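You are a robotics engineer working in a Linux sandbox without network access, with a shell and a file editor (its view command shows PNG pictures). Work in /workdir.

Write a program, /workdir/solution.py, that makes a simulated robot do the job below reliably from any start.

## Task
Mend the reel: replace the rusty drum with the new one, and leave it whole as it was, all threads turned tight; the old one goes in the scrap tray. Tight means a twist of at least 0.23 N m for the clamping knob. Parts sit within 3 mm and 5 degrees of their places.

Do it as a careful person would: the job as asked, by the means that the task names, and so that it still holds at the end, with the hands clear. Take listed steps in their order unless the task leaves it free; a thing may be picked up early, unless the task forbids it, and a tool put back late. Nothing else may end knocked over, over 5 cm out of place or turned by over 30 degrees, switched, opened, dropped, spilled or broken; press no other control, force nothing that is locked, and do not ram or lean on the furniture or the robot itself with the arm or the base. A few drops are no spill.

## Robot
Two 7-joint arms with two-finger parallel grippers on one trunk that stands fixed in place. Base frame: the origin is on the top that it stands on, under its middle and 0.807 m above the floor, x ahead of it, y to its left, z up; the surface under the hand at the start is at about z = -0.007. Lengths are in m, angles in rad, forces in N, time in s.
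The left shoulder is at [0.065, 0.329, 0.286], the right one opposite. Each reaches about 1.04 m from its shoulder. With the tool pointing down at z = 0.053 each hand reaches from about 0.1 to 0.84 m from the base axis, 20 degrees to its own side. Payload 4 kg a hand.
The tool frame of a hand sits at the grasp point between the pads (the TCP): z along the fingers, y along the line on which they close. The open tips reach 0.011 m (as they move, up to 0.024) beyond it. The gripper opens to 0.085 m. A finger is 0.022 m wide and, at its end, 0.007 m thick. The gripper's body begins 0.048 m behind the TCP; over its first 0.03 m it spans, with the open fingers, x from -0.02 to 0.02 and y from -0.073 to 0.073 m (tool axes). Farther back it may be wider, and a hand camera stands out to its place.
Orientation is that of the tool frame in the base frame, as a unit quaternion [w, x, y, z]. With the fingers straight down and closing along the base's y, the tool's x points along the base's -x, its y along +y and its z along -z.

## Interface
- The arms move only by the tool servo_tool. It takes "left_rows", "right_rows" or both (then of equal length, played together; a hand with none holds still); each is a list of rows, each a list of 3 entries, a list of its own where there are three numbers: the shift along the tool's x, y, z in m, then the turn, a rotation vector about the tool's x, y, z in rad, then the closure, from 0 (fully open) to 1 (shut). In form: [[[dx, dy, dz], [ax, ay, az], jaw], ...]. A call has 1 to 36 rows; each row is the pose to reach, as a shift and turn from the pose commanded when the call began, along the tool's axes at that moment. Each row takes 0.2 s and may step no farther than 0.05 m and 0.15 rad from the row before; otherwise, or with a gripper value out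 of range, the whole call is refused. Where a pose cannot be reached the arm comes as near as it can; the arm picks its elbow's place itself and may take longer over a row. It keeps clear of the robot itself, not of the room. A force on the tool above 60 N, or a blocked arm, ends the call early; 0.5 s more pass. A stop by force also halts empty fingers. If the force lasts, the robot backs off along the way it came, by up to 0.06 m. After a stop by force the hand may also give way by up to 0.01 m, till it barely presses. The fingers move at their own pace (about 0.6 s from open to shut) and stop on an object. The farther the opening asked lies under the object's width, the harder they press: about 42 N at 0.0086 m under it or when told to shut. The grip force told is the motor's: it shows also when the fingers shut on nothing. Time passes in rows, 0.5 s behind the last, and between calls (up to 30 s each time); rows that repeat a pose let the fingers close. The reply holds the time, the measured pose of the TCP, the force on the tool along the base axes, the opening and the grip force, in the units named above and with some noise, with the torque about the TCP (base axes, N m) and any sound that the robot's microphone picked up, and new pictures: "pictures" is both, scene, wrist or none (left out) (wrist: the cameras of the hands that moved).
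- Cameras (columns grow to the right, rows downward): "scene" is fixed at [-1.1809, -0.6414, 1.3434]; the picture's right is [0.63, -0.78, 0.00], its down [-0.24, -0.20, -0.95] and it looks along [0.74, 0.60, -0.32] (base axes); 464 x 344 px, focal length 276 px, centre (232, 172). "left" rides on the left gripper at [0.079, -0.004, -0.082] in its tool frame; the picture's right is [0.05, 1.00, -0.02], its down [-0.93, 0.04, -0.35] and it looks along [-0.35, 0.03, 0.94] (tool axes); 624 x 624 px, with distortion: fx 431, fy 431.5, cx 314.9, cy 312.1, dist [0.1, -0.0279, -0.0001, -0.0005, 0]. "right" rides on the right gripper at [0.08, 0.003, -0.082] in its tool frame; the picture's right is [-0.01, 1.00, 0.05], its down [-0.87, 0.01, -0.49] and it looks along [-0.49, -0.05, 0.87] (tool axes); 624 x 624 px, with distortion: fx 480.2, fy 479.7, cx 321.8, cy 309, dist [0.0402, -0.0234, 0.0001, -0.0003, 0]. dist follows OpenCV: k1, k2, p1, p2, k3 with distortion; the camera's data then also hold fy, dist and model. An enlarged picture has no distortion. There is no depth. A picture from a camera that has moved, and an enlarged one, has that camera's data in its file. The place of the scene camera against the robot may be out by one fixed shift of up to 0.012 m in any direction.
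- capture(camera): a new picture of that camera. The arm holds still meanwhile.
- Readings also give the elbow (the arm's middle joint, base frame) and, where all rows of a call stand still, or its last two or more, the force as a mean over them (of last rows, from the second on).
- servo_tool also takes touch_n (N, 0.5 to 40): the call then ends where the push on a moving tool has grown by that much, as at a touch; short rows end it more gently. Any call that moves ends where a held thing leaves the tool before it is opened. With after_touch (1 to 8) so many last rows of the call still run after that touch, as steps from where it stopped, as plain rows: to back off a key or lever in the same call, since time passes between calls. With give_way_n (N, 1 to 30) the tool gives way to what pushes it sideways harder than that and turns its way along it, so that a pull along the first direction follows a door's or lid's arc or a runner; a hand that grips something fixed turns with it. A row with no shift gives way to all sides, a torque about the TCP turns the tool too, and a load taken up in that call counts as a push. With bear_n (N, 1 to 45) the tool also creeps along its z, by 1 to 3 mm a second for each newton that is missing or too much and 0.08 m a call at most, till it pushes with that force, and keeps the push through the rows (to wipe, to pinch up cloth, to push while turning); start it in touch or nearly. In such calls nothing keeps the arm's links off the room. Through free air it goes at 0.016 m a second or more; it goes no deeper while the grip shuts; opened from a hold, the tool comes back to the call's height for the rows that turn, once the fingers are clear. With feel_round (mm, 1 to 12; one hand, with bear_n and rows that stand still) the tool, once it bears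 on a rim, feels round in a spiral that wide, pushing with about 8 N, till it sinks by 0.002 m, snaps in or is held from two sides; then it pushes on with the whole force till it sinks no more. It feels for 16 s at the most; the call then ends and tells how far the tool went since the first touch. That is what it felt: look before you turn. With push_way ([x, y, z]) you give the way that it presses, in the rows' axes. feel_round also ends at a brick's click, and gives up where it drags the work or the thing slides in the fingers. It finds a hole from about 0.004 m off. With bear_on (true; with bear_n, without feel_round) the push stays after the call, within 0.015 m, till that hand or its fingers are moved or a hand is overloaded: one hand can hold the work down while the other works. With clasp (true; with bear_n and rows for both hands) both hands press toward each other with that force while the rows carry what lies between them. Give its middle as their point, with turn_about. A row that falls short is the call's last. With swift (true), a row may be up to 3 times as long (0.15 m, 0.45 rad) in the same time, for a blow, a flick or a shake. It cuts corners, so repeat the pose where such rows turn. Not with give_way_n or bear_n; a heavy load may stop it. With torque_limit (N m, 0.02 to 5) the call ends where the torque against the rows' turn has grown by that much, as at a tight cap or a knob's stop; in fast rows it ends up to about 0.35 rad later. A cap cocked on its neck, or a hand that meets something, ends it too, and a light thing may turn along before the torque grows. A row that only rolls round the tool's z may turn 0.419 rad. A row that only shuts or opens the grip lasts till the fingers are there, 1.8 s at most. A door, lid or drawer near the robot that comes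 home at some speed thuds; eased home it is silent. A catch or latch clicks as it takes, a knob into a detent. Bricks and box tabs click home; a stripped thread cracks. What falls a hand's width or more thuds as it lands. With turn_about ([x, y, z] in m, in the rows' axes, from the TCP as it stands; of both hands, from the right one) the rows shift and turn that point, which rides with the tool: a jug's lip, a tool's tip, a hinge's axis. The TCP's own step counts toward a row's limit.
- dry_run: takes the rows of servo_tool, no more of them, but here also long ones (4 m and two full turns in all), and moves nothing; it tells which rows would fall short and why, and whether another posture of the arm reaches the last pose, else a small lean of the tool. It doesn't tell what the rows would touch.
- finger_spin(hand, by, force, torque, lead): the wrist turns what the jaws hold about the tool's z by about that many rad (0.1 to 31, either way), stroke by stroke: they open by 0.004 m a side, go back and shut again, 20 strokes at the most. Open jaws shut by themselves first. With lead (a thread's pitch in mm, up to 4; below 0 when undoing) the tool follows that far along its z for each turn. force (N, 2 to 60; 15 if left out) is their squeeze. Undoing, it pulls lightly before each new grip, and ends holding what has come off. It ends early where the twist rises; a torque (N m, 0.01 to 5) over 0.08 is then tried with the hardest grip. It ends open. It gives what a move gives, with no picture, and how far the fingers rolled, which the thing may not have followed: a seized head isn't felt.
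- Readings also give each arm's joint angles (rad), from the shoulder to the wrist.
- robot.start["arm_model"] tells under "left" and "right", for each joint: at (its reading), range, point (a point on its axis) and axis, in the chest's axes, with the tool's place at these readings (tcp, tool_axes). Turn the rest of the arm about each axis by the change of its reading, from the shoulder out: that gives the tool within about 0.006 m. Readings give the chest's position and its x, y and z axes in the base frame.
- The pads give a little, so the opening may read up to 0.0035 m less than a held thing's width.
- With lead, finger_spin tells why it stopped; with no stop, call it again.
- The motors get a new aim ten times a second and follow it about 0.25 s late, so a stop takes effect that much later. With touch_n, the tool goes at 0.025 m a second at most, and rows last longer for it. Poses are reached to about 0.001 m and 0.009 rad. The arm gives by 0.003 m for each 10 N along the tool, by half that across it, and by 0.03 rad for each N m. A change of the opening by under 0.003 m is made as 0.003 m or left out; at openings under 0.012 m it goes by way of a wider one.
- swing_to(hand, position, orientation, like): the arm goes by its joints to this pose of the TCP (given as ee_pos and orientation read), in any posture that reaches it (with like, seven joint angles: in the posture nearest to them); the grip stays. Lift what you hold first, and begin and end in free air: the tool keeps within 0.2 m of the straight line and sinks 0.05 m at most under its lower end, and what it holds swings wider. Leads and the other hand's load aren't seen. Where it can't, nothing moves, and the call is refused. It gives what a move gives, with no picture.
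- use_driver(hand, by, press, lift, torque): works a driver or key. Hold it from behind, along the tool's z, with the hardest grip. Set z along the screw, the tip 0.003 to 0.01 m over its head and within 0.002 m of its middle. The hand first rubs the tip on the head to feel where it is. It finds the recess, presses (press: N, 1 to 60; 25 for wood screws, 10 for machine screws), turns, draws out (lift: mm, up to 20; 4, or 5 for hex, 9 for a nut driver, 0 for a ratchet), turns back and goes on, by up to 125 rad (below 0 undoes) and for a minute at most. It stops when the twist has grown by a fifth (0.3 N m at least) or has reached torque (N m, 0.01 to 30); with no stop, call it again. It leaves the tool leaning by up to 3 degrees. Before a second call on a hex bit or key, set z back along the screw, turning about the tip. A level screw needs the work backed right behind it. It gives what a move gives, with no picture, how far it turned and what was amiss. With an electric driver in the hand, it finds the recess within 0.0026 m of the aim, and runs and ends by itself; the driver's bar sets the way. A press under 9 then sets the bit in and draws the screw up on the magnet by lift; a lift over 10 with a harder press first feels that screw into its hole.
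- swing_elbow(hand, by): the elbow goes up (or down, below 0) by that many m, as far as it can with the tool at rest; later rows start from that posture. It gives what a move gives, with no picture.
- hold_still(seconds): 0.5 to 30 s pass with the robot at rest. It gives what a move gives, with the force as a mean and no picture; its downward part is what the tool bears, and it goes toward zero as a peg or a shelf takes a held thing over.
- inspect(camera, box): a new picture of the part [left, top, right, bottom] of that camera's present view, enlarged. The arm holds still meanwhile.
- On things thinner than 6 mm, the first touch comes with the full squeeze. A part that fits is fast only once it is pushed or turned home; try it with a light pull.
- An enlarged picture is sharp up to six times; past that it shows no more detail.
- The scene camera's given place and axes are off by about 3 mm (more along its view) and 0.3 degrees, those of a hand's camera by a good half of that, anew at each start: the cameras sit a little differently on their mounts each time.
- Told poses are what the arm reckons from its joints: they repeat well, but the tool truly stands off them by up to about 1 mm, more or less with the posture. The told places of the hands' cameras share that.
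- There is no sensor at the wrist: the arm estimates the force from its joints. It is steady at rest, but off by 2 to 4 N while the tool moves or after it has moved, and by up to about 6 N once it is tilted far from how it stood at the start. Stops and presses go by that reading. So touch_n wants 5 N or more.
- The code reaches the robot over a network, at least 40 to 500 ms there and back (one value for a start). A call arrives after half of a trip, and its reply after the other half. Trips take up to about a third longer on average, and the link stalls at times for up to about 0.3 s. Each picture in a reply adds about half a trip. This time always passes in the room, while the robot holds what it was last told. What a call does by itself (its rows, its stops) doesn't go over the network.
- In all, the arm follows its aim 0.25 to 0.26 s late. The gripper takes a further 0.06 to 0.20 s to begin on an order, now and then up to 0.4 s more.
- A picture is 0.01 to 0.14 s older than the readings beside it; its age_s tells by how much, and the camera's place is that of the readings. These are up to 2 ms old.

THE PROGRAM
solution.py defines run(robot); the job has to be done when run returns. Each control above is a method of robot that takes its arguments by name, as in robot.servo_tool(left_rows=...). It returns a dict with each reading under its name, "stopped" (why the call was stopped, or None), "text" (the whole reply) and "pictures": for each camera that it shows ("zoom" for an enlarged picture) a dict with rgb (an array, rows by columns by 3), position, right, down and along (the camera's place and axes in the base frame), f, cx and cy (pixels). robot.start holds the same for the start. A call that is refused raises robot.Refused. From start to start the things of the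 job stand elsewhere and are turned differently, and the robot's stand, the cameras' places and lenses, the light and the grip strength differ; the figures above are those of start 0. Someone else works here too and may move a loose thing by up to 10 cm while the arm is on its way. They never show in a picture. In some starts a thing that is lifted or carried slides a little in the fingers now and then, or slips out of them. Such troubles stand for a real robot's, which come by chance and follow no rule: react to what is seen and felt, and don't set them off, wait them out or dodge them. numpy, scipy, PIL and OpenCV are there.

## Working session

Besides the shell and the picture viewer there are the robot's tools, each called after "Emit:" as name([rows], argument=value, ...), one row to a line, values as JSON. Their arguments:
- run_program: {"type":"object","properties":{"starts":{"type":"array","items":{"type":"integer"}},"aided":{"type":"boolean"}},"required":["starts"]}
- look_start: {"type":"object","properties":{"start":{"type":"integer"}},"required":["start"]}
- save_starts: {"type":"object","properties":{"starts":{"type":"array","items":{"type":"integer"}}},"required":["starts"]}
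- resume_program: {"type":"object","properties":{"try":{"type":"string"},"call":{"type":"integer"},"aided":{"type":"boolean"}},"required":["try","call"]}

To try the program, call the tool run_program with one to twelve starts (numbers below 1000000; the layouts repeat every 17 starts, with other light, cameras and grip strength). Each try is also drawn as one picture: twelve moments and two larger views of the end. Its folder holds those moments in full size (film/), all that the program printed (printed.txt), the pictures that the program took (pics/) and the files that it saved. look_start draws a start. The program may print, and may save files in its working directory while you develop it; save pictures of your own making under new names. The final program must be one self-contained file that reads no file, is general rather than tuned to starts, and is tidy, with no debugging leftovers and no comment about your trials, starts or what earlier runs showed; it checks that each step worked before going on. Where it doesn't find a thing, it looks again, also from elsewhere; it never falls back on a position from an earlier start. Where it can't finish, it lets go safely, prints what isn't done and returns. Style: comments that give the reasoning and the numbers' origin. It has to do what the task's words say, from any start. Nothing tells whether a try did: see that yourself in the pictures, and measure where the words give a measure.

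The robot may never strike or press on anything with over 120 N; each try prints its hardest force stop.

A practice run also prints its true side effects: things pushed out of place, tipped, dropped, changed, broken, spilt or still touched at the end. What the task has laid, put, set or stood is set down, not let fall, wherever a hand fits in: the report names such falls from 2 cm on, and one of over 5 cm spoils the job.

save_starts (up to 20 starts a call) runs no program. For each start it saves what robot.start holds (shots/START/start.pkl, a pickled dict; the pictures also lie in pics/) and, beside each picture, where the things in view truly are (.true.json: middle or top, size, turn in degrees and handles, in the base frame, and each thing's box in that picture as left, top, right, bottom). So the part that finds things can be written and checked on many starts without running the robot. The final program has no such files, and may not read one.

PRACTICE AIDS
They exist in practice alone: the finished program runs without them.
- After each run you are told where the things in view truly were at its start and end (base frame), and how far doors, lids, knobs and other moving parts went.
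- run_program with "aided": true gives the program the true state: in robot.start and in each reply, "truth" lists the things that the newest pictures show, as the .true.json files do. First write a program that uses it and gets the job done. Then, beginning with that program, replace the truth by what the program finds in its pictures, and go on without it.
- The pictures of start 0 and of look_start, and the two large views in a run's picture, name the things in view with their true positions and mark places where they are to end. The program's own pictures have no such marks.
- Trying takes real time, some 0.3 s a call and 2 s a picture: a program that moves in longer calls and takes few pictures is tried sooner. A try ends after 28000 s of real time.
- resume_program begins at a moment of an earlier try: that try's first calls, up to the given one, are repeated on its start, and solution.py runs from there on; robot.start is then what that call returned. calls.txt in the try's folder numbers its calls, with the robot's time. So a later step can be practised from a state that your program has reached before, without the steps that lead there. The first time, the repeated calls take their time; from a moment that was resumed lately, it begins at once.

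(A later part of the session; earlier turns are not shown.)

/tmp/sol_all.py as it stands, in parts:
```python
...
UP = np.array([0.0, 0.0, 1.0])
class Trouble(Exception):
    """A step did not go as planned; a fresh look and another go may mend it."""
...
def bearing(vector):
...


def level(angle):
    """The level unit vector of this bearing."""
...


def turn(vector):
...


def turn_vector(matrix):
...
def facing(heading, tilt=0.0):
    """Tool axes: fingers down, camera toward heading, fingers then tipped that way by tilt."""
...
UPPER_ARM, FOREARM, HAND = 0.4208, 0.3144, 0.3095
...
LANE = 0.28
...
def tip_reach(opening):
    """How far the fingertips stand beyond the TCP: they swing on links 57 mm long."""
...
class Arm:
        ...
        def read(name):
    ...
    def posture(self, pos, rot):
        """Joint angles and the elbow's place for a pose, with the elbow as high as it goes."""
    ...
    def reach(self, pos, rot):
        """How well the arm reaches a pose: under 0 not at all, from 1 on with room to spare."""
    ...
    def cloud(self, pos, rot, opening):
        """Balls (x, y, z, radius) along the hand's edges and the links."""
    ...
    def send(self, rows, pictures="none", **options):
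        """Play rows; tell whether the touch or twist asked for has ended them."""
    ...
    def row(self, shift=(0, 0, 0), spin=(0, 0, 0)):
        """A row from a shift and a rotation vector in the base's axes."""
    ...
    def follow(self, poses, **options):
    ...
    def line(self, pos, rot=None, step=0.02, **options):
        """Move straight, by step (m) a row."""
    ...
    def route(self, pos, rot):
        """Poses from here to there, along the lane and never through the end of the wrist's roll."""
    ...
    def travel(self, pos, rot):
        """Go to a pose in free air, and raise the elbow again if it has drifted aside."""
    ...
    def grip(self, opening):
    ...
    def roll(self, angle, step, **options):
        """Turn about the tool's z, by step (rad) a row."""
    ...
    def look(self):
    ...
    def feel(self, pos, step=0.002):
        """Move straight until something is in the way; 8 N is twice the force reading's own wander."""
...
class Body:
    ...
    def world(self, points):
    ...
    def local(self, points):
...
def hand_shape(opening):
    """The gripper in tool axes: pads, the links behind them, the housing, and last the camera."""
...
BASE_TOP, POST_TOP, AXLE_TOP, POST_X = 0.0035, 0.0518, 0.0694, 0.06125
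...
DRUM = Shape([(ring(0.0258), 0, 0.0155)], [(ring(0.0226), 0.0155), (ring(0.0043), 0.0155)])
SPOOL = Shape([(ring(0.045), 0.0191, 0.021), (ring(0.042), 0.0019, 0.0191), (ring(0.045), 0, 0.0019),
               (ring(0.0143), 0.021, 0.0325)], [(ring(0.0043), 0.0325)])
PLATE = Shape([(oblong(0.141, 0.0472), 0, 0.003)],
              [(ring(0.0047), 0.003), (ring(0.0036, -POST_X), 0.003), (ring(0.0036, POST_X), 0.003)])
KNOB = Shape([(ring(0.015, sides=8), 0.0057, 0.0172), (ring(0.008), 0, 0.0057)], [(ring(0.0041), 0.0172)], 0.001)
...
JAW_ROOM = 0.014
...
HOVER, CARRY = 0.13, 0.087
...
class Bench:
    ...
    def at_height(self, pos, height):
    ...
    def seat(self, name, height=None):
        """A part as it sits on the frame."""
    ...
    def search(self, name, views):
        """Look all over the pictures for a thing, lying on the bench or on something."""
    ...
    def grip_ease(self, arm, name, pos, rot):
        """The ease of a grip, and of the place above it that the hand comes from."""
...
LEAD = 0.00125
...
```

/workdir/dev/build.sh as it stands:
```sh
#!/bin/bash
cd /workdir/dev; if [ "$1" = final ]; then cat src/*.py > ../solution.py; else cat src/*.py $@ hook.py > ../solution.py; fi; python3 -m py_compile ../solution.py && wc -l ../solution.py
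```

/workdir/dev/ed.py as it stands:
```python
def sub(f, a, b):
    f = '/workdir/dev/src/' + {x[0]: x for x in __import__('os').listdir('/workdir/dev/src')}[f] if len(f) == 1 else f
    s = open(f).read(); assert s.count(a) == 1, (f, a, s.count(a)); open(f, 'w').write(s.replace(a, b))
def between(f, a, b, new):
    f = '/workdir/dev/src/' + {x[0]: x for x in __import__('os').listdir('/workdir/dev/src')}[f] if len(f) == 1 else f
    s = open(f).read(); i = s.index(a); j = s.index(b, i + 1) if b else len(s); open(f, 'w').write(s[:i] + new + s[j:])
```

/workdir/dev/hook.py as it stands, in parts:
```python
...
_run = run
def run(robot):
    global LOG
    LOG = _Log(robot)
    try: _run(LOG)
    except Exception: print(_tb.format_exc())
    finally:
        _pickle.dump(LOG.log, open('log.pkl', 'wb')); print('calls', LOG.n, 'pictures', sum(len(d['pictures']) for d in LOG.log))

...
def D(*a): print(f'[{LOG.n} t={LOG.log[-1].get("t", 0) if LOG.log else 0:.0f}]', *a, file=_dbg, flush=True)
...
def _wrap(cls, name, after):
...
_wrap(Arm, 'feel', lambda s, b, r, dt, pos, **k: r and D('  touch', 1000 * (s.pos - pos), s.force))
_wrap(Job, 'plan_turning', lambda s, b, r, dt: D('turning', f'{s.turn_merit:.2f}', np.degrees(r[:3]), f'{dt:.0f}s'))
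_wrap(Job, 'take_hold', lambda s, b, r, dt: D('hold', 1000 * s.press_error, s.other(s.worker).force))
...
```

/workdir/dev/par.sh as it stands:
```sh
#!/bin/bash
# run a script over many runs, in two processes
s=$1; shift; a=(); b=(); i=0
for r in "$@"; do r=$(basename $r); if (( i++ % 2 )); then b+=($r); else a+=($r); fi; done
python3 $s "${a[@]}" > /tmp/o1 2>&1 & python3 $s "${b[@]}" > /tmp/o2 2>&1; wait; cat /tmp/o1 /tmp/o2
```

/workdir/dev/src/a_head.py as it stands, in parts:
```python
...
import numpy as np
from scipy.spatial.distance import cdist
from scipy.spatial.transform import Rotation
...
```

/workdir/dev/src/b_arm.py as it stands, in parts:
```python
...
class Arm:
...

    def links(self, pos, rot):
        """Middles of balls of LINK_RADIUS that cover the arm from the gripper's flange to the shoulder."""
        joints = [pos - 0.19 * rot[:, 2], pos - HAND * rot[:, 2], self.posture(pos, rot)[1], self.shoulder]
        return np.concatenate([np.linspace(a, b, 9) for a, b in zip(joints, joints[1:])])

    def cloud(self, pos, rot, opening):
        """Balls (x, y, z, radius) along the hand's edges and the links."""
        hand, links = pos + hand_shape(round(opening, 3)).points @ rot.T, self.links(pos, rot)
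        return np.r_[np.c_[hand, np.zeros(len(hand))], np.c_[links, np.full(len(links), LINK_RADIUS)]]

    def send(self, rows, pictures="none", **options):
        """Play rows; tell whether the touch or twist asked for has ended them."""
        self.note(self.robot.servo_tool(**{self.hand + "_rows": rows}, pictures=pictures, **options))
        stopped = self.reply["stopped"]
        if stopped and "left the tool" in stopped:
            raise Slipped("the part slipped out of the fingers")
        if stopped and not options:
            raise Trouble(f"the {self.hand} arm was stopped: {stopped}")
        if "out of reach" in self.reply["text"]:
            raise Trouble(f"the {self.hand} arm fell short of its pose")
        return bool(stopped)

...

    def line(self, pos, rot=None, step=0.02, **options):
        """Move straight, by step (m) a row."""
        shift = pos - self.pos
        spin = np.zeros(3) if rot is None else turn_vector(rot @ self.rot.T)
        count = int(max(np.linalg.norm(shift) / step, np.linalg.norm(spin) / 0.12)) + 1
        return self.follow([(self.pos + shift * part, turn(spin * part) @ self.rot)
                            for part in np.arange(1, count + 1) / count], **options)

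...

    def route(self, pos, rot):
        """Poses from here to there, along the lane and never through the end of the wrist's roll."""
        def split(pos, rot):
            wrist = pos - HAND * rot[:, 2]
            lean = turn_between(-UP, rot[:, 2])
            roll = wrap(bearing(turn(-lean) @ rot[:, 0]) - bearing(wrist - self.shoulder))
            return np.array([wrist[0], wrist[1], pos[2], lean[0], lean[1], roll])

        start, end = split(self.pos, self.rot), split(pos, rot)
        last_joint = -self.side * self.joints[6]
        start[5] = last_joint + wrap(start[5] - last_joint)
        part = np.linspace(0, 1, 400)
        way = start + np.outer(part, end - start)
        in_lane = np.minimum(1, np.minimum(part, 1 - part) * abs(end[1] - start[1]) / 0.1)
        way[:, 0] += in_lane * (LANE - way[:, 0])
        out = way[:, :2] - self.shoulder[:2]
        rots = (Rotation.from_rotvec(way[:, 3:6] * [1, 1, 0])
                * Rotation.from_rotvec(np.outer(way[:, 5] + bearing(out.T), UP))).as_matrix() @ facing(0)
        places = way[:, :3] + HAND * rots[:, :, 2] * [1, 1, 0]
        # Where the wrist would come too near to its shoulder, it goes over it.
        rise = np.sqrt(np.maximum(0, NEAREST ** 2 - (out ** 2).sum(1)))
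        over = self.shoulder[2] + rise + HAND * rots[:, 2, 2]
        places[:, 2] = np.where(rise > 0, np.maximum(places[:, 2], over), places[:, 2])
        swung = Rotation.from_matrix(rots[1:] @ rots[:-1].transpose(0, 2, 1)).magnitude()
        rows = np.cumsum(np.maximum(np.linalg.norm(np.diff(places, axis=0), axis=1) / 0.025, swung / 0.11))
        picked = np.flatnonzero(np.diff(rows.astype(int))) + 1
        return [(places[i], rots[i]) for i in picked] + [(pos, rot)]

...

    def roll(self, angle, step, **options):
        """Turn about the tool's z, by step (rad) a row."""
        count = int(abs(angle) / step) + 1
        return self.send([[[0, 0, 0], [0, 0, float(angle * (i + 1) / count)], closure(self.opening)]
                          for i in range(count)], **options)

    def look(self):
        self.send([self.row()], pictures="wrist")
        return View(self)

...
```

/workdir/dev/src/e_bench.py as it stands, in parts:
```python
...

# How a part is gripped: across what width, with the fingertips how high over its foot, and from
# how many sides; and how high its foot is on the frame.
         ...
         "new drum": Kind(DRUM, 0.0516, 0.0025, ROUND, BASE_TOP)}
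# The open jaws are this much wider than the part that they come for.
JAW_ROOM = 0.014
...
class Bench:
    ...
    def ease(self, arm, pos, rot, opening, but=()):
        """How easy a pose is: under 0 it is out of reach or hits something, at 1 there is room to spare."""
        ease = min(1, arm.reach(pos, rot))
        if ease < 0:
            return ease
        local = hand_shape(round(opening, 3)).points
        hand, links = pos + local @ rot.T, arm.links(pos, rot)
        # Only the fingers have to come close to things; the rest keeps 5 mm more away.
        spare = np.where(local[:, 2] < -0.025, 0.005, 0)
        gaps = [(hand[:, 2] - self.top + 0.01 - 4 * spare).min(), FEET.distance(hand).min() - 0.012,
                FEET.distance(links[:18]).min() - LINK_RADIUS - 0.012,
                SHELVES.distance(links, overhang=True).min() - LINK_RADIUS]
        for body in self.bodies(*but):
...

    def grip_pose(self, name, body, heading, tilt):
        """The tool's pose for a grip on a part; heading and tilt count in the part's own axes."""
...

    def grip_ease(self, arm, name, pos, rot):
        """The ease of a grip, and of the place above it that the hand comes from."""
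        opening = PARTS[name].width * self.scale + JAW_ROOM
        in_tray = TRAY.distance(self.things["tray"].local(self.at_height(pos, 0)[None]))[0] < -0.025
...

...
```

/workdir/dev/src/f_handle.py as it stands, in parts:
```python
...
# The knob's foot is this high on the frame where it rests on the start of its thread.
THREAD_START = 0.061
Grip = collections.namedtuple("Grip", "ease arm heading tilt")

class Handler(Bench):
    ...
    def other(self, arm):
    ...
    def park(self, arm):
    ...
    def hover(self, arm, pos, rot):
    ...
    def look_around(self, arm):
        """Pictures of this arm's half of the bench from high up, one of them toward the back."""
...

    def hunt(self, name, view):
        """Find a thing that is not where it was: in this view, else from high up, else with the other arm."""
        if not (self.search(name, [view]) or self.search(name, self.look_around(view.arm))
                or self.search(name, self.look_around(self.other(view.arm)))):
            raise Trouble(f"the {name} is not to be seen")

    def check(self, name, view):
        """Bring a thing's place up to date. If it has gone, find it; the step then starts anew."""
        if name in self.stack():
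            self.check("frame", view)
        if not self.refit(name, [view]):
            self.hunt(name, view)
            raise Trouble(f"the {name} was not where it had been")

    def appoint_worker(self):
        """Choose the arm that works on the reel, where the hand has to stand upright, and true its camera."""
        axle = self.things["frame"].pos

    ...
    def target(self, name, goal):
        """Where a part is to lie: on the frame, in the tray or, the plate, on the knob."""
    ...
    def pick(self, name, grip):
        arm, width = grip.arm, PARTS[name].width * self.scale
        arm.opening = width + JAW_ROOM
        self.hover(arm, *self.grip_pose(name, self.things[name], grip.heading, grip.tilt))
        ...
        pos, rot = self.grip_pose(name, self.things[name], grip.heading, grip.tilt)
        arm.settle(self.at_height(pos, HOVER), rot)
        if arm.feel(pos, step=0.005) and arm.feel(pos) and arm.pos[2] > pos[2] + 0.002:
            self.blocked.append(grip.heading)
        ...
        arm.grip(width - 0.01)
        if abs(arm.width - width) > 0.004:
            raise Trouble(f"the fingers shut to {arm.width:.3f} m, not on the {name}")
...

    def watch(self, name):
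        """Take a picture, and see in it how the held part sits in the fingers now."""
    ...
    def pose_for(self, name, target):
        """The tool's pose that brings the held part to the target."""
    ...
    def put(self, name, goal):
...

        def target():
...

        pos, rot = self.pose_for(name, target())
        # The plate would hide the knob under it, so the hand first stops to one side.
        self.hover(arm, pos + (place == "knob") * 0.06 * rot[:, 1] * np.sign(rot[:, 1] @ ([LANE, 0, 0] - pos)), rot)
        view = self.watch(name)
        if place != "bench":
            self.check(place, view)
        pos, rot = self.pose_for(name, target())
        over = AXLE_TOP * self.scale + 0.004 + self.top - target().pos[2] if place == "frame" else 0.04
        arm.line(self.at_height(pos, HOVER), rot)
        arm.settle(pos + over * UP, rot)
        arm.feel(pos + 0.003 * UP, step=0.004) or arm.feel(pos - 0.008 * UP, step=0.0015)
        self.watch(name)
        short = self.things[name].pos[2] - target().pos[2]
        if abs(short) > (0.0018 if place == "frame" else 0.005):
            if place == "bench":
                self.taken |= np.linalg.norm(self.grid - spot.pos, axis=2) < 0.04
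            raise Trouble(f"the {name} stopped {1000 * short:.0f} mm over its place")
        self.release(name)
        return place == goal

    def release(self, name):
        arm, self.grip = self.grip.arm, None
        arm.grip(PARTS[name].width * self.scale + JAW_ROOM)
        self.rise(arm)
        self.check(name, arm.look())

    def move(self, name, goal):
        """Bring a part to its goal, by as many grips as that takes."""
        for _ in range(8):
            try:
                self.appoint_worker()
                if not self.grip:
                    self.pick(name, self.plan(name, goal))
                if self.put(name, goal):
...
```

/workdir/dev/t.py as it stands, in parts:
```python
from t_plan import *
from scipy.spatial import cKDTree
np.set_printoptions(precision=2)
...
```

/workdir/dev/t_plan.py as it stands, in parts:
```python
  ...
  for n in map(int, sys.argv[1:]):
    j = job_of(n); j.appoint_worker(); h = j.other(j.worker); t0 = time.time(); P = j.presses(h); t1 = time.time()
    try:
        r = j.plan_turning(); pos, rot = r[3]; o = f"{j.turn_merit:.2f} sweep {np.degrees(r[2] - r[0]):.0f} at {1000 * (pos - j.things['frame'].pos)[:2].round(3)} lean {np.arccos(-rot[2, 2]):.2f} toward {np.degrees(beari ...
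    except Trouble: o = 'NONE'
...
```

```bash
cd /workdir/dev && python3 - <<'E'
from ed import *
sub('a', 'from scipy.spatial.distance import cdist', 'from scipy.spatial import cKDTree')
between('b', '    def links(self', '    def send(self', '''    def cloud(self, pos, rot, opening):
        """Points on the hand's edges, and the middles of balls of LINK_RADIUS from there to the shoulder."""
        joints = [pos - 0.19 * rot[:, 2], pos - HAND * rot[:, 2], self.posture(pos, rot)[1], self.shoulder]
        return (pos + hand_shape(round(opening, 3)).points @ rot.T,
                np.concatenate([np.linspace(a, b, 9) for a, b in zip(joints, joints[1:])]))

''')
between('b', '    def roll(self', '    def look(self', '')
between('b', '    def line(self', '    def route', '''    def line(self, pos, rot=None, step=0.02, twist=0.12, **options):
        """Move straight, by step (m) and twist (rad) a row."""
        shift = pos - self.pos
        spin = np.zeros(3) if rot is None else turn_vector(rot @ self.rot.T)
        count = int(max(np.linalg.norm(shift) / step, np.linalg.norm(spin) / twist)) + 1
        return self.follow([(self.pos + shift * part, turn(spin * part) @ self.rot)
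                            for part in np.arange(1, count + 1) / count], **options)

    def settle(self, pos, rot):
        """Go straight to a pose near by and trim away what the arm is off."""
        for _ in range(3):
            if np.abs((pos - self.pos) / [1, 1, 3]).max() < 0.00025 and np.abs(rot - self.rot).max() < 0.007:
                return
            self.line(pos, rot)

''')
sub('b', '''        in_lane = np.minimum(1, np.minimum(part, 1 - part) * abs(end[1] - start[1]) / 0.1)
''', '''        length = abs(end[1] - start[1]) + 0.1 * abs(end[5] - start[5]) * (max(start[0], end[0]) > LANE)
        in_lane = np.minimum(1, np.minimum(part, 1 - part) * length / 0.1)
''')
sub('b', '''        if stopped and not options:
''', '''        if stopped and (not options or "blocked" in stopped):
''')
sub('e', '''        local = hand_shape(round(opening, 3)).points
        hand, links = pos + local @ rot.T, arm.links(pos, rot)
''', '''        hand, links = arm.cloud(pos, rot, opening)
''')
sub('e', 'np.where(local[:, 2] < -0.025', 'np.where((hand - pos) @ rot[:, 2] < -0.025')
between('e', '# How a part is gripped', '# The open jaws', '''# How a part is gripped: across what width, with the fingertips how high over its foot, best and at
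# most, and from how many sides; and how high its foot is on the frame.
Kind = collections.namedtuple("Kind", "shape width tips highest sides seat")
ROUND = 24
PARTS = {"knob": Kind(KNOB, 0.03, 0.004, 0.01, 8, 0.0548),
         "plate": Kind(PLATE, 0.0472, -0.007, 0.0015, 2, 0.052),
         "spool": Kind(SPOOL, 0.0286, 0.0228, 0.026, ROUND, 0.019),
         "rusty drum": Kind(DRUM, 0.0516, 0.0025, 0.007, ROUND, BASE_TOP),
         "new drum": Kind(DRUM, 0.0516, 0.0025, 0.007, ROUND, BASE_TOP)}
''')
sub('f', 'THREAD_START = 0.061', 'THREAD_START = 0.063')
between('f', '    def hunt(self', '    def check(self', '''    def hunt(self, name, view):
        """Find a thing that is not where it was: in this view, from near by, from high up, with the other arm."""
        arm, views = view.arm, [view]
        pos, rot = self.at_height(arm.pos, HOVER), arm.rot
        if self.search(name, views):
            return
        self.rise(arm)
        for shift in ([0.08, 0, 0], [0.03, 0.08, 0], [0.03, -0.08, 0], [-0.08, 0, 0]):
            place = self.at_height(pos + rot @ shift, HOVER + 0.03)
            if self.ease(arm, place, rot, arm.opening) > 0:
                arm.line(place, rot)
                views.append(arm.look())
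        if not (self.search(name, views) or self.search(name, self.look_around(arm))
                or self.search(name, self.look_around(self.other(arm)))):
            raise Trouble(f"the {name} is not to be seen")

''')
between('f', '        arm.settle(self.at_height(pos, HOVER), rot)\n        if arm.feel(pos', '        if abs(arm.width - width)', '''        arm.line(self.at_height(pos, HOVER), rot)
        squeeze = 0.01
        if arm.feel(pos, step=0.005) and arm.feel(pos):
            tips = self.things[name].local(arm.pos + tip_reach(arm.opening) * rot[:, 2])[2]
            if tips > PARTS[name].highest + 0.011 * abs(np.sin(grip.tilt)):
                self.blocked.append(grip.heading)
                raise Trouble(f"a finger met something beside the {name}")
            # The tips come down as they shut. A plate that lies flat would jump out of a hard pinch.
            arm.line(arm.pos + (tip_reach(width) - tip_reach(arm.opening)) * UP)
            squeeze = 0.003 if name == "plate" else squeeze
        arm.grip(width - squeeze)
''')
between('f', '        # The plate would hide', '    def release', '''        # The plate would hide the knob under it, so the hand first stops to one side.
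        aside = max((side * 0.06 * rot[:, 1] * (place == "knob") for side in (1, -1)), key=lambda shift: (
            arm.reach(self.at_height(pos + shift, HOVER), rot) > 0, -abs(pos[0] + shift[0] - LANE)))
        self.hover(arm, pos + aside, rot)
        # A part that stops on the axle's step is tried again all round, by a little more than its play.
        for nudge in [np.zeros(3)] * 2 + [0.0007 * level(angle) for angle in range(0, 12, 2)]:
            view = self.watch(name)
            short = self.things[name].pos[2] - target().pos[2]
            if abs(short) < (0.0016 if place == "frame" else 0.005):
                self.release(name)
                return place == goal
            if place != "frame" and arm.pos[2] < self.top + HOVER - 0.01:
                break
            if place != "bench":
                self.check(place, view)
            pos, rot = self.pose_for(name, target())
            self.lower(arm, pos + nudge, rot, short, [self.seat(name, step).pos[2] - target().pos[2]
                                                      for step in STEPS] if place == "frame" else [0.03])
        if place == "bench":
            self.taken |= np.linalg.norm(self.grid - spot.pos, axis=2) < 0.04
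        raise Trouble(f"the {name} stopped {1000 * short:.0f} mm over its place")

    def lower(self, arm, pos, rot, height, halts):
        """Come down from this height over a pose until something is felt, lining up anew at each halt."""
        arm.line(pos + (height + 0.0015) * UP, rot)
        for halt in [halt for halt in halts if halt < height] or [height + 0.0015]:
            if arm.feel(pos + halt * UP, step=0.005):
                return
            arm.settle(pos + halt * UP, rot)
        arm.feel(pos - 0.008 * UP)

''')
sub('f', 'Grip = coll', '''# A part's foot is lined up just over the axle's end, and again over the posts' pins and the step
# under the thread, where the play is down to half a millimetre.
STEPS = (AXLE_TOP + 0.003, 0.0565)
Grip = coll''')
between('g', 'LEAD = ', 'def run(robot)', '''LEAD = 0.0015
# A stroke turns the knob by three of its eight flats, so the jaws always meet flats again.
EIGHTH = np.pi / 4
STROKE = 3 * EIGHTH
# Rolls of more than 0.2 rad a row are too fast for the wrist, and the elbow would swing to help.
FAST, SLOW = 0.19, 0.08


class Job(Handler):
    """The repair. The frame stands loose, so one hand presses it down while the other turns the knob."""

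    def knob_pose(self, heading):
        return self.grip_pose("knob", self.things["knob"], heading, 0)

    def press_pose(self, along, side, swing, lean, roll):
        """Shut fingers on the rim of the base, near a corner, leaning away from the axle."""
        frame = self.things["frame"]
        spot = frame.world([np.clip(along, -0.073, 0.073), np.sign(side) * 0.042, BASE_TOP])
        away = bearing(spot - frame.pos) + swing
        rot = turn(lean * np.cross(UP, level(away))) @ facing(away + roll)
        # It is the lowest corner of the fingertips, 22 by 14 mm together, that touches.
        return spot + rot @ (np.sign(rot[2]) * [0.011, 0.007, tip_reach(0)]), rot

    def plan_turning(self):
        """The least heading of the worker's strokes, and a press by the other hand that leaves them room."""
        arm, helper = self.worker, self.other(self.worker)
        sweeps = []
        for least in np.arange(8) * EIGHTH:
            poses = [self.knob_pose(heading) for heading in np.linspace(least, least + STROKE, 7)]
            ease = min(self.grip_ease(arm, "knob", *pose) for pose in poses)
            if ease > 0:
                poses += arm.route(self.at_height(poses[0][0], HOVER), poses[0][1])
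                clouds = zip(*(arm.cloud(*pose, self.open_for("knob")) for pose in poses))
                sweeps.append((ease, least, [cKDTree(np.concatenate(points)) for points in clouds]))

        def rated(press):
            pos, rot = self.press_pose(*press)
            ease = min(helper.reach(pos, rot), helper.reach(self.at_height(pos, HOVER), rot))
            # A wrist bent the other way could be had only by turning the forearm over.
            if ease <= 0 or helper.posture(pos, rot)[0][5] < 0:
                return -9, 0
            ease = min(ease, self.ease(helper, pos + 0.01 * UP, rot, 0))
            if ease <= 0:
                return -9, 0
            clouds = list(zip(helper.cloud(pos, rot, 0), (0, LINK_RADIUS)))

            def room(trees):
                """The robot keeps some 12 mm between its own parts."""
                return (min(tree.query(points, distance_upper_bound=own + radius + 0.03)[0].min() - own - radius
                            for tree, own in zip(trees, (0, LINK_RADIUS)) for points, radius in clouds) - 0.012) / 0.015

            return max([(min(ease, sweep, room(trees)), least) for sweep, least, trees in sweeps] + [(-9, 0)])

        dice, span = np.random.default_rng(0), np.array([0.1, 1, 1.3, 0.3, np.pi])
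        presses = dice.uniform(-span, span, (2500, 5)) + [0, 0, 0, 0.7, 0]
        for share in (0.1, 0.06, 0.04, 0.02, 0):
            best = sorted(presses, key=rated)[-4:]
            presses = best + [press + share * span * dice.normal(size=5) for press in best for _ in range(40)]
        ease, least = rated(best[-1])
        self.turn_merit = ease
        if ease <= 0:
            raise Trouble("the hands have no room to hold the frame and turn the knob")
        return least, best[-1]

    def take_hold(self):
        """Press the frame down and bring the worker's open jaws round the knob; gives their heading."""
        self.appoint_worker()
        arm, helper = self.worker, self.other(self.worker)
        self.park(arm)
        least, press = self.plan_turning()
        arm.opening, helper.opening = self.open_for("knob"), 0
        self.hover(helper, *self.press_pose(*press))
        self.check("frame", helper.look())
        pos, rot = self.press_pose(*press)
        helper.line(self.at_height(pos, HOVER), rot)
        helper.feel(pos + 0.003 * UP, step=0.005)
        helper.send([helper.row()] * 8, bear_n=25, push_way=(-UP @ helper.rot).tolist(), bear_on=True)
        self.press_error = helper.pos - pos
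        if np.linalg.norm(helper.pos - pos) > 0.006:
            raise Trouble("the fingers did not come down on the frame's base")
        pos, rot = self.knob_pose(least)
        arm.travel(self.at_height(pos, HOVER), rot)
        self.check("knob", arm.look())
        pos, rot = self.knob_pose(least)
        arm.line(self.at_height(pos, HOVER), rot)
        if arm.feel(pos, step=0.005) and arm.feel(pos):
            raise Trouble("a finger met something beside the knob")
        return least

    def stroke(self, start, end, lift, twist, **options):
        """Bring the open jaws to one heading, grip, and turn to the other; gives the heading reached."""
        arm, width = self.worker, PARTS["knob"].width * self.scale
        pos, rot = self.knob_pose(start)
        arm.grip(self.open_for("knob"))
        arm.line(pos + lift * UP, rot, twist=FAST)
        arm.grip(width - 0.01)
        if abs(arm.width - width) > 0.004:
            raise Trouble("the fingers did not shut on the knob")
        self.twist = arm.torque[2]
        arm.line(pos + (lift + LEAD * (end - start) / (2 * np.pi)) * UP, self.knob_pose(end)[1], twist=twist, **options)
        return start + turn_vector(arm.rot @ rot.T)[2]

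    def let_go(self, least, height):
        """Both hands leave the way they came, and the worker sees how high the knob has ended."""
        arm = self.worker
        arm.grip(self.open_for("knob"))
        arm.line(arm.pos, self.knob_pose(least)[1], twist=FAST)
        self.rise(arm)
        self.things["knob"].pos = self.seat("knob", height).pos
        self.check("knob", arm.look())
        self.park(arm)
        self.park(self.other(arm))
        if abs(self.knob_over(height)) > 0.001:
            raise Trouble("the knob has not followed its thread to the end")

    def knob_over(self, height):
        return self.things["knob"].pos[2] - self.seat("knob", height).pos[2]

    def unscrew(self):
        least = self.take_hold()
        rise = -self.knob_over(THREAD_START)
        # Turning on by a millimetre's worth does no harm, as the axle still guides the loose knob.
        for lift in np.arange(0, max(rise, 0) + 0.001, LEAD * STROKE / (2 * np.pi)):
            self.stroke(least, least + STROKE, min(lift, rise), FAST if lift else SLOW)
        self.let_go(least, THREAD_START)

    def screw(self):
        heading = least = self.take_hold()
        sink, sunk, firm = self.knob_over(PARTS["knob"].seat), 0, 0
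        while firm < 2:
            if sunk > sink + 0.003:
                self.let_go(least, PARTS["knob"].seat)
                raise Trouble("the knob turns without getting tight")
            start = heading + (least + STROKE + 0.1 - heading) // EIGHTH * EIGHTH
            heading = self.stroke(start, least, -min(sunk, sink), SLOW if firm or sunk > sink - 0.0012 else FAST,
                                  torque_limit=0.5)
            sunk += LEAD * (start - heading) / (2 * np.pi)
            firm = firm + 1 if self.worker.reply["stopped"] else 0
        self.let_go(least, PARTS["knob"].seat)


''')
sub('e', '''    def grip_pose(self''', '''    def open_for(self, name):
        return PARTS[name].width * self.scale + JAW_ROOM

    def grip_pose(self''')
s=open('src/f_handle.py').read().replace('PARTS[name].width * self.scale + JAW_ROOM','self.open_for(name)').replace('= width + JAW_ROOM','= self.open_for(name)'); open('src/f_handle.py','w').write(s)
sub('e', 'opening = PARTS[name].width * self.scale + JAW_ROOM', 'opening = self.open_for(name)')
between('/workdir/dev/hook.py', "_wrap(Job, 'plan_turning'", None, '''_wrap(Job, 'plan_turning', lambda s, b, r, dt: D('turning', f'{s.turn_merit:.2f}', [round(float(x), 2) for x in r[1]], f'{dt:.0f}s'))
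_wrap(Job, 'take_hold', lambda s, b, r, dt: D('hold', 1000 * s.press_error, s.other(s.worker).force))
_wrap(Job, 'stroke', lambda s, b, r, dt, *a, **k: D('  stroke', s.worker.reply['stopped'] and 'STOP', f'{r - a[0]:.2f} {s.worker.torque[2] - s.twist:.2f} w {1000 * s.worker.width:.1f}', s.worker.force, 'H', np.array(s.worker.reply[s.other(s.worker).hand + '_force']), f'q3 {s.worker.joints[2]:.2f}'))
''')
sub('t_plan.py', "P = j.presses(h); ", "P = []; ")
between('t_plan.py', "        r = j.plan_turning()", "    except", "        r = j.plan_turning(); o = f'{j.turn_merit:.2f} {r[1]}'\n")
E
./par.sh t_plan.py $(seq 0 16); ./build.sh
```

```text
0 right 0 0.58 [-0.0565  0.5237 -0.3514  0.6007 -0.0195] 0s 4s
2 right 0 1.00 [-0.1038  0.6304  0.1053  0.6559 -0.0609] 0s 4s
4 right 0 0.64 [-0.0791  0.2279 -0.1718  0.5987 -0.0094] 0s 4s
6 right 0 0.28 [ 0.0746  0.6168  0.3838  0.5587 -0.6844] 0s 4s
8 right 0 0.48 [-0.0802  0.4517 -0.0737  0.74    1.0208] 0s 4s
10 right 0 1.00 [-0.0885 -1.206  -0.035   0.6663  0.026 ] 0s 4s
12 right 0 0.64 [-0.0889  0.2558 -0.5146  0.7066 -0.003 ] 0s 4s
14 right 0 0.34 [-0.0462 -0.8519 -0.5339  0.9432 -1.3483] 0s 4s
16 right 0 0.81 [-0.0883  0.6639  0.1817  0.7019 -0.2825] 0s 4s
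1 right 0 0.73 [-0.0782  0.9033 -1.0987  0.7769  0.0089] 0s 5s
3 right 0 0.97 [-0.0746 -0.7355  0.1005  0.86   -1.2642] 0s 4s
5 right 0 0.55 [-0.0792  0.1368 -0.3906  0.6564 -0.0121] 0s 4s
7 right 0 1.00 [-0.0834 -0.286  -0.4122  0.85   -1.521 ] 0s 4s
9 right 0 0.94 [-0.1101  0.4634 -0.2477  0.7092 -0.0034] 0s 4s
11 right 0 0.66 [-0.0742  0.5898  0.0431  0.5948 -0.0578] 0s 4s
13 right 0 0.79 [-0.0967 -1.1639 -0.2443  0.604   0.1447] 0s 4s
15 right 0 0.65 [-0.1021  0.3412 -0.1175  0.7273  1.0199] 0s 4s
1376 ../solution.py
```

Emit:
run_program(starts=[0,3,14,6], aided=true)

```text
start 0: the program ran to its end; ended at 554 s after 225 calls; force stops 0; side effects: reel knob is still touched; picture: runs/024_start0/film.png
truly, at the start (base frame, m): reel frame middle [0.186, 0.057, 0.029], turned -72.0 degrees; new drum middle [0.205, -0.121, 0.009], turned 140.0 degrees; strap spool middle [0.186, 0.057, 0.03], turned -72.0 degrees; side plate middle [0.186, 0.057, 0.048], turned -72.0 degrees; reel scrap top [0.251, 0.337, -0.003], turned -113.0 degrees; reel leaflet middle [0.529, 0.03, 0.261], turned -90.0 degrees; leaflet riser middle [0.511, 0.031, 0.061], turned -90.0 degrees; punch lever middle [0.599, 0.463, 0.273], turned to -0.0 degrees (shut 0.0, open 60.0); reel parts board middle [0.253, -0.233, 0.002], turned -89.0 degrees; punch pins middle [0.609, 0.463, 0.068], slid to -0.0 (shut 0.0, open 0.015); punch waste drawer middle [0.505, 0.464, 0.005], slid to 0.0 (shut 0.0, open 0.117); scrap tray middle [0.251, 0.337, 0.008], turned -113.0 degrees; heavy hole punch middle [0.541, 0.463, 0.044], turned -90.0 degrees; label roll lid middle [0.609, -0.342, 0.092], turned to -0.0 degrees (shut 0.0, open 100.0); postage label printer middle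 [0.562, -0.342, 0.04], turned -90.0 degrees
truly, at the end (base frame, m): reel frame middle [0.236, -0.547, 0.066], turned 141.0 degrees; new drum middle [0.205, -0.121, 0.009], turned 140.0 degrees; strap spool middle [0.237, -0.547, 0.067], turned 141.0 degrees; side plate middle [0.237, -0.548, 0.086], turned 140.0 degrees; clamping knob middle [0.236, -0.547, 0.105], turned 53.0 degrees; reel scrap top [0.251, 0.337, -0.003], turned -113.0 degrees; receipt pad middle [0.21, -0.57, -0.004], turned 93.0 degrees; desk calculator middle [0.244, -0.75, 0.007], turned -86.0 degrees; ink pad middle [0.414, -0.771, 0.001], turned 0.0 degrees; postal scale middle [0.538, -0.567, 0.017], turned -90.0 degrees; reel parts board middle [0.253, -0.233, 0.002], turned -89.0 degrees; scrap tray middle [0.251, 0.337, 0.008], turned -113.0 degrees; postage label printer middle [0.562, -0.342, 0.04], turned -90.0 degrees; label roll lid middle [0.609, -0.342, 0.092], turned to -0.0 degrees (shut 0.0, open 100.0); punch lever middle [0.599, 0.463, 0.273], turned to -0.0 degrees (shut 0.0, open 60.0); banknote lamp middle [0.567, -0.792, 0.046], turned -90.0 degrees
truly, parts that move: punch lever turns from 0 (shut) to 60 (open) degrees: -0 at the start, -0 to -0 on the way, -0 at the end; punch pins slides from 0 (shut) to 15 (open) mm: -0 at the start, -0 to -0 on the way, -0 at the end; punch waste drawer slides from 0 (shut) to 117 (open) mm: 0 at the start, 0 to 0 on the way, 0 at the end; label roll lid turns from 0 (shut) to 100 (open) degrees: -0 at the start, -0 to -0 on the way, -0 at the end; top left bench drawer slides from 0 (shut) to 450 (open) mm: 0 at the start, 0 to 0 on the way, 0 at the end; postage label printer print button slides from 0 (shut) to 2 (open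) mm: -0 at the start, -0 to -0 on the way, -0 at the end; postal scale tare button slides from 0 (shut) to 2 (open) mm: -0 at the start, -0 to -0 on the way, -0 at the end; calculator one key slides from 0 (shut) to 2 (open) mm: -0 at the start, -0 to -0 on the way, -0 at the end
  [147] ['stopped in row 5 (right hand): the held thing left the tool; the commanded pose is now the measured one']
the part slipped out of the fingers; trying again
  [160] ['stopped in row 4 (right hand): the held thing left the tool; the commanded pose is now the measured one']
the part slipped out of the fingers; trying again
the knob was not where it had been; trying again
the knob stopped 64 mm over its place; trying again
the knob stopped 92 mm over its place; trying again
the knob stopped 65 mm over its place; trying again
the knob stopped 65 mm over its place; trying again
the knob stopped 71 mm over its place; trying again
Traceback (most recent call last):
  File "solution.py", line 1335, in run
    try: _run(LOG)
         ~~~~^^^^^
  File "solution.py", line 1305, in run
    job.move(name, goal)
    ~~~~~~~~^^^^^^^^^^^^
  File "solution.py", line 1142, in move
    raise Trouble(f"the {name} could not be brought to the {goal}")
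<run_path>.Trouble: the knob could not be brought to the bench

calls 225 pictures 45

start 3: the program ran to its end; ended at 420 s after 172 calls; force stops 0; side effects: none; picture: runs/024_start3/film.png
truly, at the start (base frame, m): reel frame middle [0.393, 0.246, 0.03], turned -98.0 degrees; new drum middle [0.245, -0.011, 0.011], turned 14.0 degrees; strap spool middle [0.393, 0.246, 0.031], turned -98.0 degrees; side plate middle [0.393, 0.246, 0.049], turned -98.0 degrees; clamping knob middle [0.393, 0.246, 0.059], turned -98.0 degrees; reel scrap top [0.326, 0.498, 0.0], turned -97.0 degrees; reel leaflet middle [0.602, 0.219, 0.263], turned -93.0 degrees; reel parts board middle [0.261, -0.043, 0.004], turned -94.0 degrees; leaflet riser middle [0.583, 0.221, 0.063], turned -93.0 degrees; punch lever middle [0.67, 0.654, 0.275], turned to -0.0 degrees (shut 0.0, open 60.0); scrap tray middle [0.326, 0.498, 0.01], turned -97.0 degrees; postage label printer print button middle [0.542, -0.17, 0.088], slid to -0.0 (shut 0.0, open 0.002); label roll lid middle [0.62, -0.15, 0.092], turned to -0.0 degrees (shut 0.0, open 100.0); postage label printer middle [0.574, -0.146, 0.041], turned -95.0 degrees; punch waste drawer middle [0.577, 0.661, 0.007], slid to 0.0 (shut 0.0, open 0.117); punch pins middle [0.68, 0.653, 0.07], slid to -0.0 (shut 0.0, open 0.015)
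truly, at the end (base frame, m): reel frame middle [0.394, 0.245, 0.03], turned -98.0 degrees; new drum middle [0.245, -0.011, 0.011], turned 14.0 degrees; strap spool middle [0.394, 0.245, 0.031], turned -98.0 degrees; side plate middle [0.394, 0.245, 0.049], turned -99.0 degrees; clamping knob middle [0.252, 0.293, 0.004], turned 67.0 degrees; leaflet riser middle [0.583, 0.221, 0.063], turned -93.0 degrees; reel leaflet middle [0.602, 0.219, 0.263], turned -93.0 degrees; scrap tray middle [0.326, 0.498, 0.01], turned -97.0 degrees; reel parts board middle [0.261, -0.043, 0.004], turned -94.0 degrees; sticky tape middle [-0.001, 0.468, 0.005], turned -129.0 degrees; alkaline battery middle [0.017, 0.16, 0.002], turned -127.0 degrees; postage label printer middle [0.574, -0.146, 0.041], turned -95.0 degrees
truly, parts that move: punch lever turns from 0 (shut) to 60 (open) degrees: -0 at the start, -0 to -0 on the way, -0 at the end; postage label printer print button slides from 0 (shut) to 2 (open) mm: -0 at the start, -0 to -0 on the way, -0 at the end; label roll lid turns from 0 (shut) to 100 (open) degrees: -0 at the start, -0 to -0 on the way, -0 at the end; punch waste drawer slides from 0 (shut) to 117 (open) mm: 0 at the start, 0 to 0 on the way, 0 at the end; punch pins slides from 0 (shut) to 15 (open) mm: -0 at the start, -0 to -0 on the way, -0 at the end; top left bench drawer slides from 0 (shut) to 450 (open) mm: 0 at the start, 0 to 0 on the way, 0 at the end; postal scale tare button slides from 0 (shut) to 2 (open) mm: -0 at the start, -0 to -0 on the way, -0 at the end; calculator eight key slides from 0 (shut) to 2 (open) mm: -0 at the start, -0 to -0 on the way, -0 at the end
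  [162] ['stopped in row 6 (right hand): the held thing left the tool; the commanded pose is now the measured one']
the part slipped out of the fingers; trying again
no hand has room to grip the plate; trying again
no hand has room to grip the plate; trying again
no hand has room to grip the plate; trying again
no hand has room to grip the plate; trying again
no hand has room to grip the plate; trying again
no hand has room to grip the plate; trying again
no hand has room to grip the plate; trying again
Traceback (most recent call last):
  File "solution.py", line 1335, in run
    try: _run(LOG)
         ~~~~^^^^^
  File "solution.py", line 1305, in run
    job.move(name, goal)
    ~~~~~~~~^^^^^^^^^^^^
  File "solution.py", line 1142, in move
    raise Trouble(f"the {name} could not be brought to the {goal}")
<run_path>.Trouble: the plate could not be brought to the knob

calls 172 pictures 23

start 14: the program ran to its end; ended at 264 s after 89 calls; force stops 0; side effects: reel frame is still touched; reel knob is still touched; picture: runs/024_start14/film.png
truly, at the start (base frame, m): reel frame middle [0.23, 0.354, 0.027], turned -80.0 degrees; new drum middle [0.197, 0.049, 0.007], turned 107.0 degrees; strap spool middle [0.23, 0.354, 0.027], turned -80.0 degrees; side plate middle [0.23, 0.354, 0.046], turned -80.0 degrees; reel scrap top [0.285, 0.554, -0.005], turned -104.0 degrees; reel leaflet middle [0.607, 0.253, 0.259], turned -90.0 degrees; punch lever middle [0.617, 0.697, 0.269], turned to -0.0 degrees (shut 0.0, open 60.0); postage label printer print button middle [0.529, -0.133, 0.085], slid to -0.0 (shut 0.0, open 0.002); leaflet riser middle [0.588, 0.253, 0.058], turned -90.0 degrees; reel parts board middle [0.23, 0.031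, 0.0], turned -58.0 degrees; label roll lid middle [0.606, -0.108, 0.088], turned to -0.0 degrees (shut 0.0, open 100.0); scrap tray middle [0.285, 0.554, 0.005], turned -104.0 degrees; postage label printer middle [0.56, -0.107, 0.037], turned -92.0 degrees; punch pins middle [0.628, 0.697, 0.065], slid to -0.0 (shut 0.0, open 0.015); punch waste drawer middle [0.524, 0.7, 0.003], slid to 0.0 (shut 0.0, open 0.116)
truly, at the end (base frame, m): 
truly, parts that move: punch lever turns from 0 (shut) to 60 (open) degrees: -0 at the start, -0 to -0 on the way, -0 at the end; postage label printer print button slides from 0 (shut) to 2 (open) mm: -0 at the start, -0 to -0 on the way, -0 at the end; label roll lid turns from 0 (shut) to 100 (open) degrees: -0 at the start, -0 to -0 on the way, -0 at the end; punch pins slides from 0 (shut) to 15 (open) mm: -0 at the start, -0 to -0 on the way, -0 at the end; punch waste drawer slides from 0 (shut) to 116 (open) mm: 0 at the start, 0 to 0 on the way, 0 at the end; calculator eight key slides from 0 (shut) to 2 (open) mm: -0 at the start, -0 to -0 on the way, -0 at the end; calculator nine key slides from 0 (shut) to 2 (open) mm: -0 at the start, -0 to -0 on the way, -0 at the end; postal scale tare button slides from 0 (shut) to 2 (open) mm: -0 at the start, -0 to -0 on the way, -0 at the end
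Traceback (most recent call last):
  File "solution.py", line 1335, in run
    try: _run(LOG)
         ~~~~^^^^^
  File "solution.py", line 1302, in run
    job.unscrew()
    ~~~~~~~~~~~^^
  File "solution.py", line 1281, in unscrew
    self.stroke(least, least + STROKE, min(lift, rise), FAST if lift else SLOW)
    ~~~~~~~~~~~^^^^^^^^^^^^^^^^^^^^^^^^^^^^^^^^^^^^^^^^^^^^^^^^^^^^^^^^^^^^^^^^
  File "solution.py", line 1358, in g
    r = f(self, *a, **k); after(self, before, r, _time.process_time() - t0, *a, **k); return r
  File "solution.py", line 1255, in stroke
    raise Trouble("the fingers did not shut on the knob")
<run_path>.Trouble: the fingers did not shut on the knob

calls 89 pictures 16

start 6: the program ran to its end; ended at 466 s after 170 calls; force stops 0; side effects: reel knob is still touched; picture: runs/024_start6/film.png
truly, at the start (base frame, m): reel frame middle [0.264, -0.072, 0.031], turned -64.0 degrees; new drum middle [0.251, -0.354, 0.012], turned -57.0 degrees; strap spool middle [0.264, -0.072, 0.032], turned -64.0 degrees; side plate middle [0.264, -0.072, 0.05], turned -64.0 degrees; reel scrap top [0.305, 0.206, 0.0], turned -104.0 degrees; reel leaflet middle [0.612, -0.065, 0.264], turned -93.0 degrees; leaflet riser middle [0.593, -0.064, 0.064], turned -93.0 degrees; postage label printer print button middle [0.572, -0.437, 0.092], slid to -0.0 (shut 0.0, open 0.002); scrap tray middle [0.305, 0.206, 0.01], turned -104.0 degrees; label roll lid middle [0.651, -0.413, 0.095], turned to -0.0 degrees (shut 0.0, open 100.0); reel parts board middle [0.278, -0.332, 0.005], turned -114.0 degrees; postage label printer middle [0.605, -0.411, 0.043], turned -93.0 degrees; punch lever middle [0.676, 0.391, 0.277], turned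 to -0.0 degrees (shut 0.0, open 60.0); postage label printer plug middle [0.755, -0.499, 0.166], turned -93.0 degrees; heavy hole punch middle [0.619, 0.394, 0.047], turned -93.0 degrees
truly, at the end (base frame, m): reel frame middle [0.38, -0.188, 0.07], turned -40.0 degrees; new drum middle [0.251, -0.354, 0.012], turned -57.0 degrees; strap spool middle [0.379, -0.188, 0.071], turned -40.0 degrees; side plate middle [0.379, -0.188, 0.089], turned -40.0 degrees; clamping knob middle [0.38, -0.188, 0.107], turned -172.0 degrees; reel scrap top [0.305, 0.206, 0.0], turned -104.0 degrees; reel parts board middle [0.278, -0.332, 0.005], turned -114.0 degrees; leaflet riser middle [0.593, -0.064, 0.064], turned -93.0 degrees; reel leaflet middle [0.612, -0.065, 0.264], turned -93.0 degrees; postage label printer middle [0.605, -0.411, 0.043], turned -93.0 degrees; label roll lid middle [0.651, -0.413, 0.095], turned to -0.0 degrees (shut 0.0, open 100.0); scrap tray middle [0.305, 0.206, 0.01], turned -104.0 degrees
truly, parts that move: postage label printer print button slides from 0 (shut) to 2 (open) mm: -0 at the start, -0 to -0 on the way, -0 at the end; label roll lid turns from 0 (shut) to 100 (open) degrees: -0 at the start, -0 to -0 on the way, -0 at the end; punch lever turns from 0 (shut) to 60 (open) degrees: -0 at the start, -0 to -0 on the way, -0 at the end; punch waste drawer slides from 0 (shut) to 117 (open) mm: 0 at the start, 0 to 0 on the way, 0 at the end; postal scale tare button slides from 0 (shut) to 2 (open) mm: -0 at the start, -0 to -0 on the way, -0 at the end; calculator seven key slides from 0 (shut) to 2 (open) mm: -0 at the start, -0 to -0 on the way, -0 at the end; calculator four key slides from 0 (shut) to 2 (open) mm: -0 at the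 start, -0 to -0 on the way, -0 at the end; calculator clear key slides from 0 (shut) to 2 (open) mm: -0 at the start, -0 to -0 on the way, -0 at the end
the knob stopped 63 mm over its place; trying again
the knob stopped 63 mm over its place; trying again
the knob stopped 63 mm over its place; trying again
the knob stopped 90 mm over its place; trying again
  [153] ['stopped in row 1 (right hand): the arm was blocked; the commanded pose is now the measured one']
the right arm was stopped: stopped in row 1 (right hand): the arm was blocked; the commanded pose is now the measured one; trying again
the knob stopped 68 mm over its place; trying again
the knob stopped 71 mm over its place; trying again
there is no room on the bench for the knob; trying again
Traceback (most recent call last):
  File "solution.py", line 1335, in run
    try: _run(LOG)
         ~~~~^^^^^
  File "solution.py", line 1305, in run
    job.move(name, goal)
    ~~~~~~~~^^^^^^^^^^^^
  File "solution.py", line 1142, in move
    raise Trouble(f"the {name} could not be brought to the {goal}")
<run_path>.Trouble: the knob could not be brought to the bench

calls 170 pictures 29
```

```bash
cd /workdir; for d in runs/024*; do echo == $d; grep -E "PRINT|FAILED|hold|calib" $d/dbg.txt | cut -c1-170 | head -24; done
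```

```text
== runs/024_start0
[45 t=137] calibrated right [-1.2 -0.4  1.7  0.4  1.4  3.4] [ 0.9 -1.4  0.2 -1.3 -0.8 -0.2] top -6.8 scale 1.029
[58 t=183] hold [-0.7 -0.5 -1.7] [ 2.2  1.4 24.6]
[147 t=398] PRINT   [147] ['stopped in row 5 (right hand): the held thing left the tool; the commanded pose is now the measured one']
[147 t=398] PRINT the part slipped out of the fingers; trying again
[148 t=398]   fit knob FAILED 0.77 d [0. 0. 0.] dyaw 0.0 tilt 0.0 h 62.7 TRUE err [-53.1 -25.4  -0.4] tilt 0
[160 t=416] PRINT   [160] ['stopped in row 4 (right hand): the held thing left the tool; the commanded pose is now the measured one']
[160 t=416] PRINT the part slipped out of the fingers; trying again
[161 t=417]   fit knob FAILED 0.77 d [0. 0. 0.] dyaw 0.0 tilt 0.8 h 63.2 TRUE err [-0.8  0.   0.1] tilt 0
[169 t=429]   fit knob FAILED 0.77 d [0. 0. 0.] dyaw 0.0 tilt 0.8 h 63.2 TRUE err [-0.8  0.   0.1] tilt 0
[185 t=477]   fit knob FAILED 0.87 d [0. 0. 0.] dyaw 0.0 tilt 1.9 h 53.2 TRUE err [ -3.1   5.6 -10.2] tilt 0
[185 t=477] PRINT the knob was not where it had been; trying again
[197 t=495] PRINT the knob stopped 64 mm over its place; trying again
[203 t=503] PRINT the knob stopped 92 mm over its place; trying again
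[210 t=521] PRINT the knob stopped 65 mm over its place; trying again
[217 t=536] PRINT the knob stopped 65 mm over its place; trying again
[224 t=552] PRINT the knob stopped 71 mm over its place; trying again
[225 t=554] PRINT Traceback (most recent call last):
[225 t=554] PRINT calls 225 pictures 45
== runs/024_start14
[44 t=140] calibrated right [-1.7  0.   0.   0.8  0.7 -3.6] [ 2.2 -0.4 -0.2 -3.7 -2.2 -6.8] top -9.6 scale 1.025
[58 t=189] hold [-0.3 -0.5 -2. ] [-2.9  5.8 24.7]
[89 t=264] PRINT Traceback (most recent call last):
[89 t=264] PRINT calls 89 pictures 16
== runs/024_start3
[45 t=133] calibrated right [ 2.1  2.2 -4.   1.5 -2.3 -1.5] [ 1.1 -1.  -0.2  3.8 -0.7  3.2] top -4.5 scale 0.993
[59 t=179] hold [ 0.6 -0.6 -2.1] [-3.2  5.4 24.3]
[162 t=407] PRINT   [162] ['stopped in row 6 (right hand): the held thing left the tool; the commanded pose is now the measured one']
[162 t=407] PRINT the part slipped out of the fingers; trying again
[165 t=410] PRINT no hand has room to grip the plate; trying again
[166 t=414] PRINT no hand has room to grip the plate; trying again
[167 t=415] PRINT no hand has room to grip the plate; trying again
[168 t=416] PRINT no hand has room to grip the plate; trying again
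[169 t=417] PRINT no hand has room to grip the plate; trying again
[170 t=418] PRINT no hand has room to grip the plate; trying again
[171 t=419] PRINT no hand has room to grip the plate; trying again
[172 t=420] PRINT Traceback (most recent call last):
[172 t=420] PRINT calls 172 pictures 23
== runs/024_start6
[44 t=140] calibrated right [-0.2  0.9 -0.2  0.3 -3.7 -1.3] [ 1.7  0.4 -3.1 -2.   1.2  0. ] top -3.0 scale 1.003
[58 t=187] hold [ 0.1 -0.4 -3.1] [-5.1  8.1 24.4]
[136 t=389] PRINT the knob stopped 63 mm over its place; trying again
[142 t=400] PRINT the knob stopped 63 mm over its place; trying again
[148 t=411] PRINT the knob stopped 63 mm over its place; trying again
[151 t=420] PRINT the knob stopped 90 mm over its place; trying again
[153 t=424] PRINT   [153] ['stopped in row 1 (right hand): the arm was blocked; the commanded pose is now the measured one']
[153 t=424] PRINT the right arm was stopped: stopped in row 1 (right hand): the arm was blocked; the commanded pose is now the measured one; trying again
[162 t=446] PRINT the knob stopped 68 mm over its place; trying again
[169 t=464] PRINT the knob stopped 71 mm over its place; trying again
[170 t=466] PRINT there is no room on the bench for the knob; trying again
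[170 t=466] PRINT Traceback (most recent call last):
[170 t=466] PRINT calls 170 pictures 29
```

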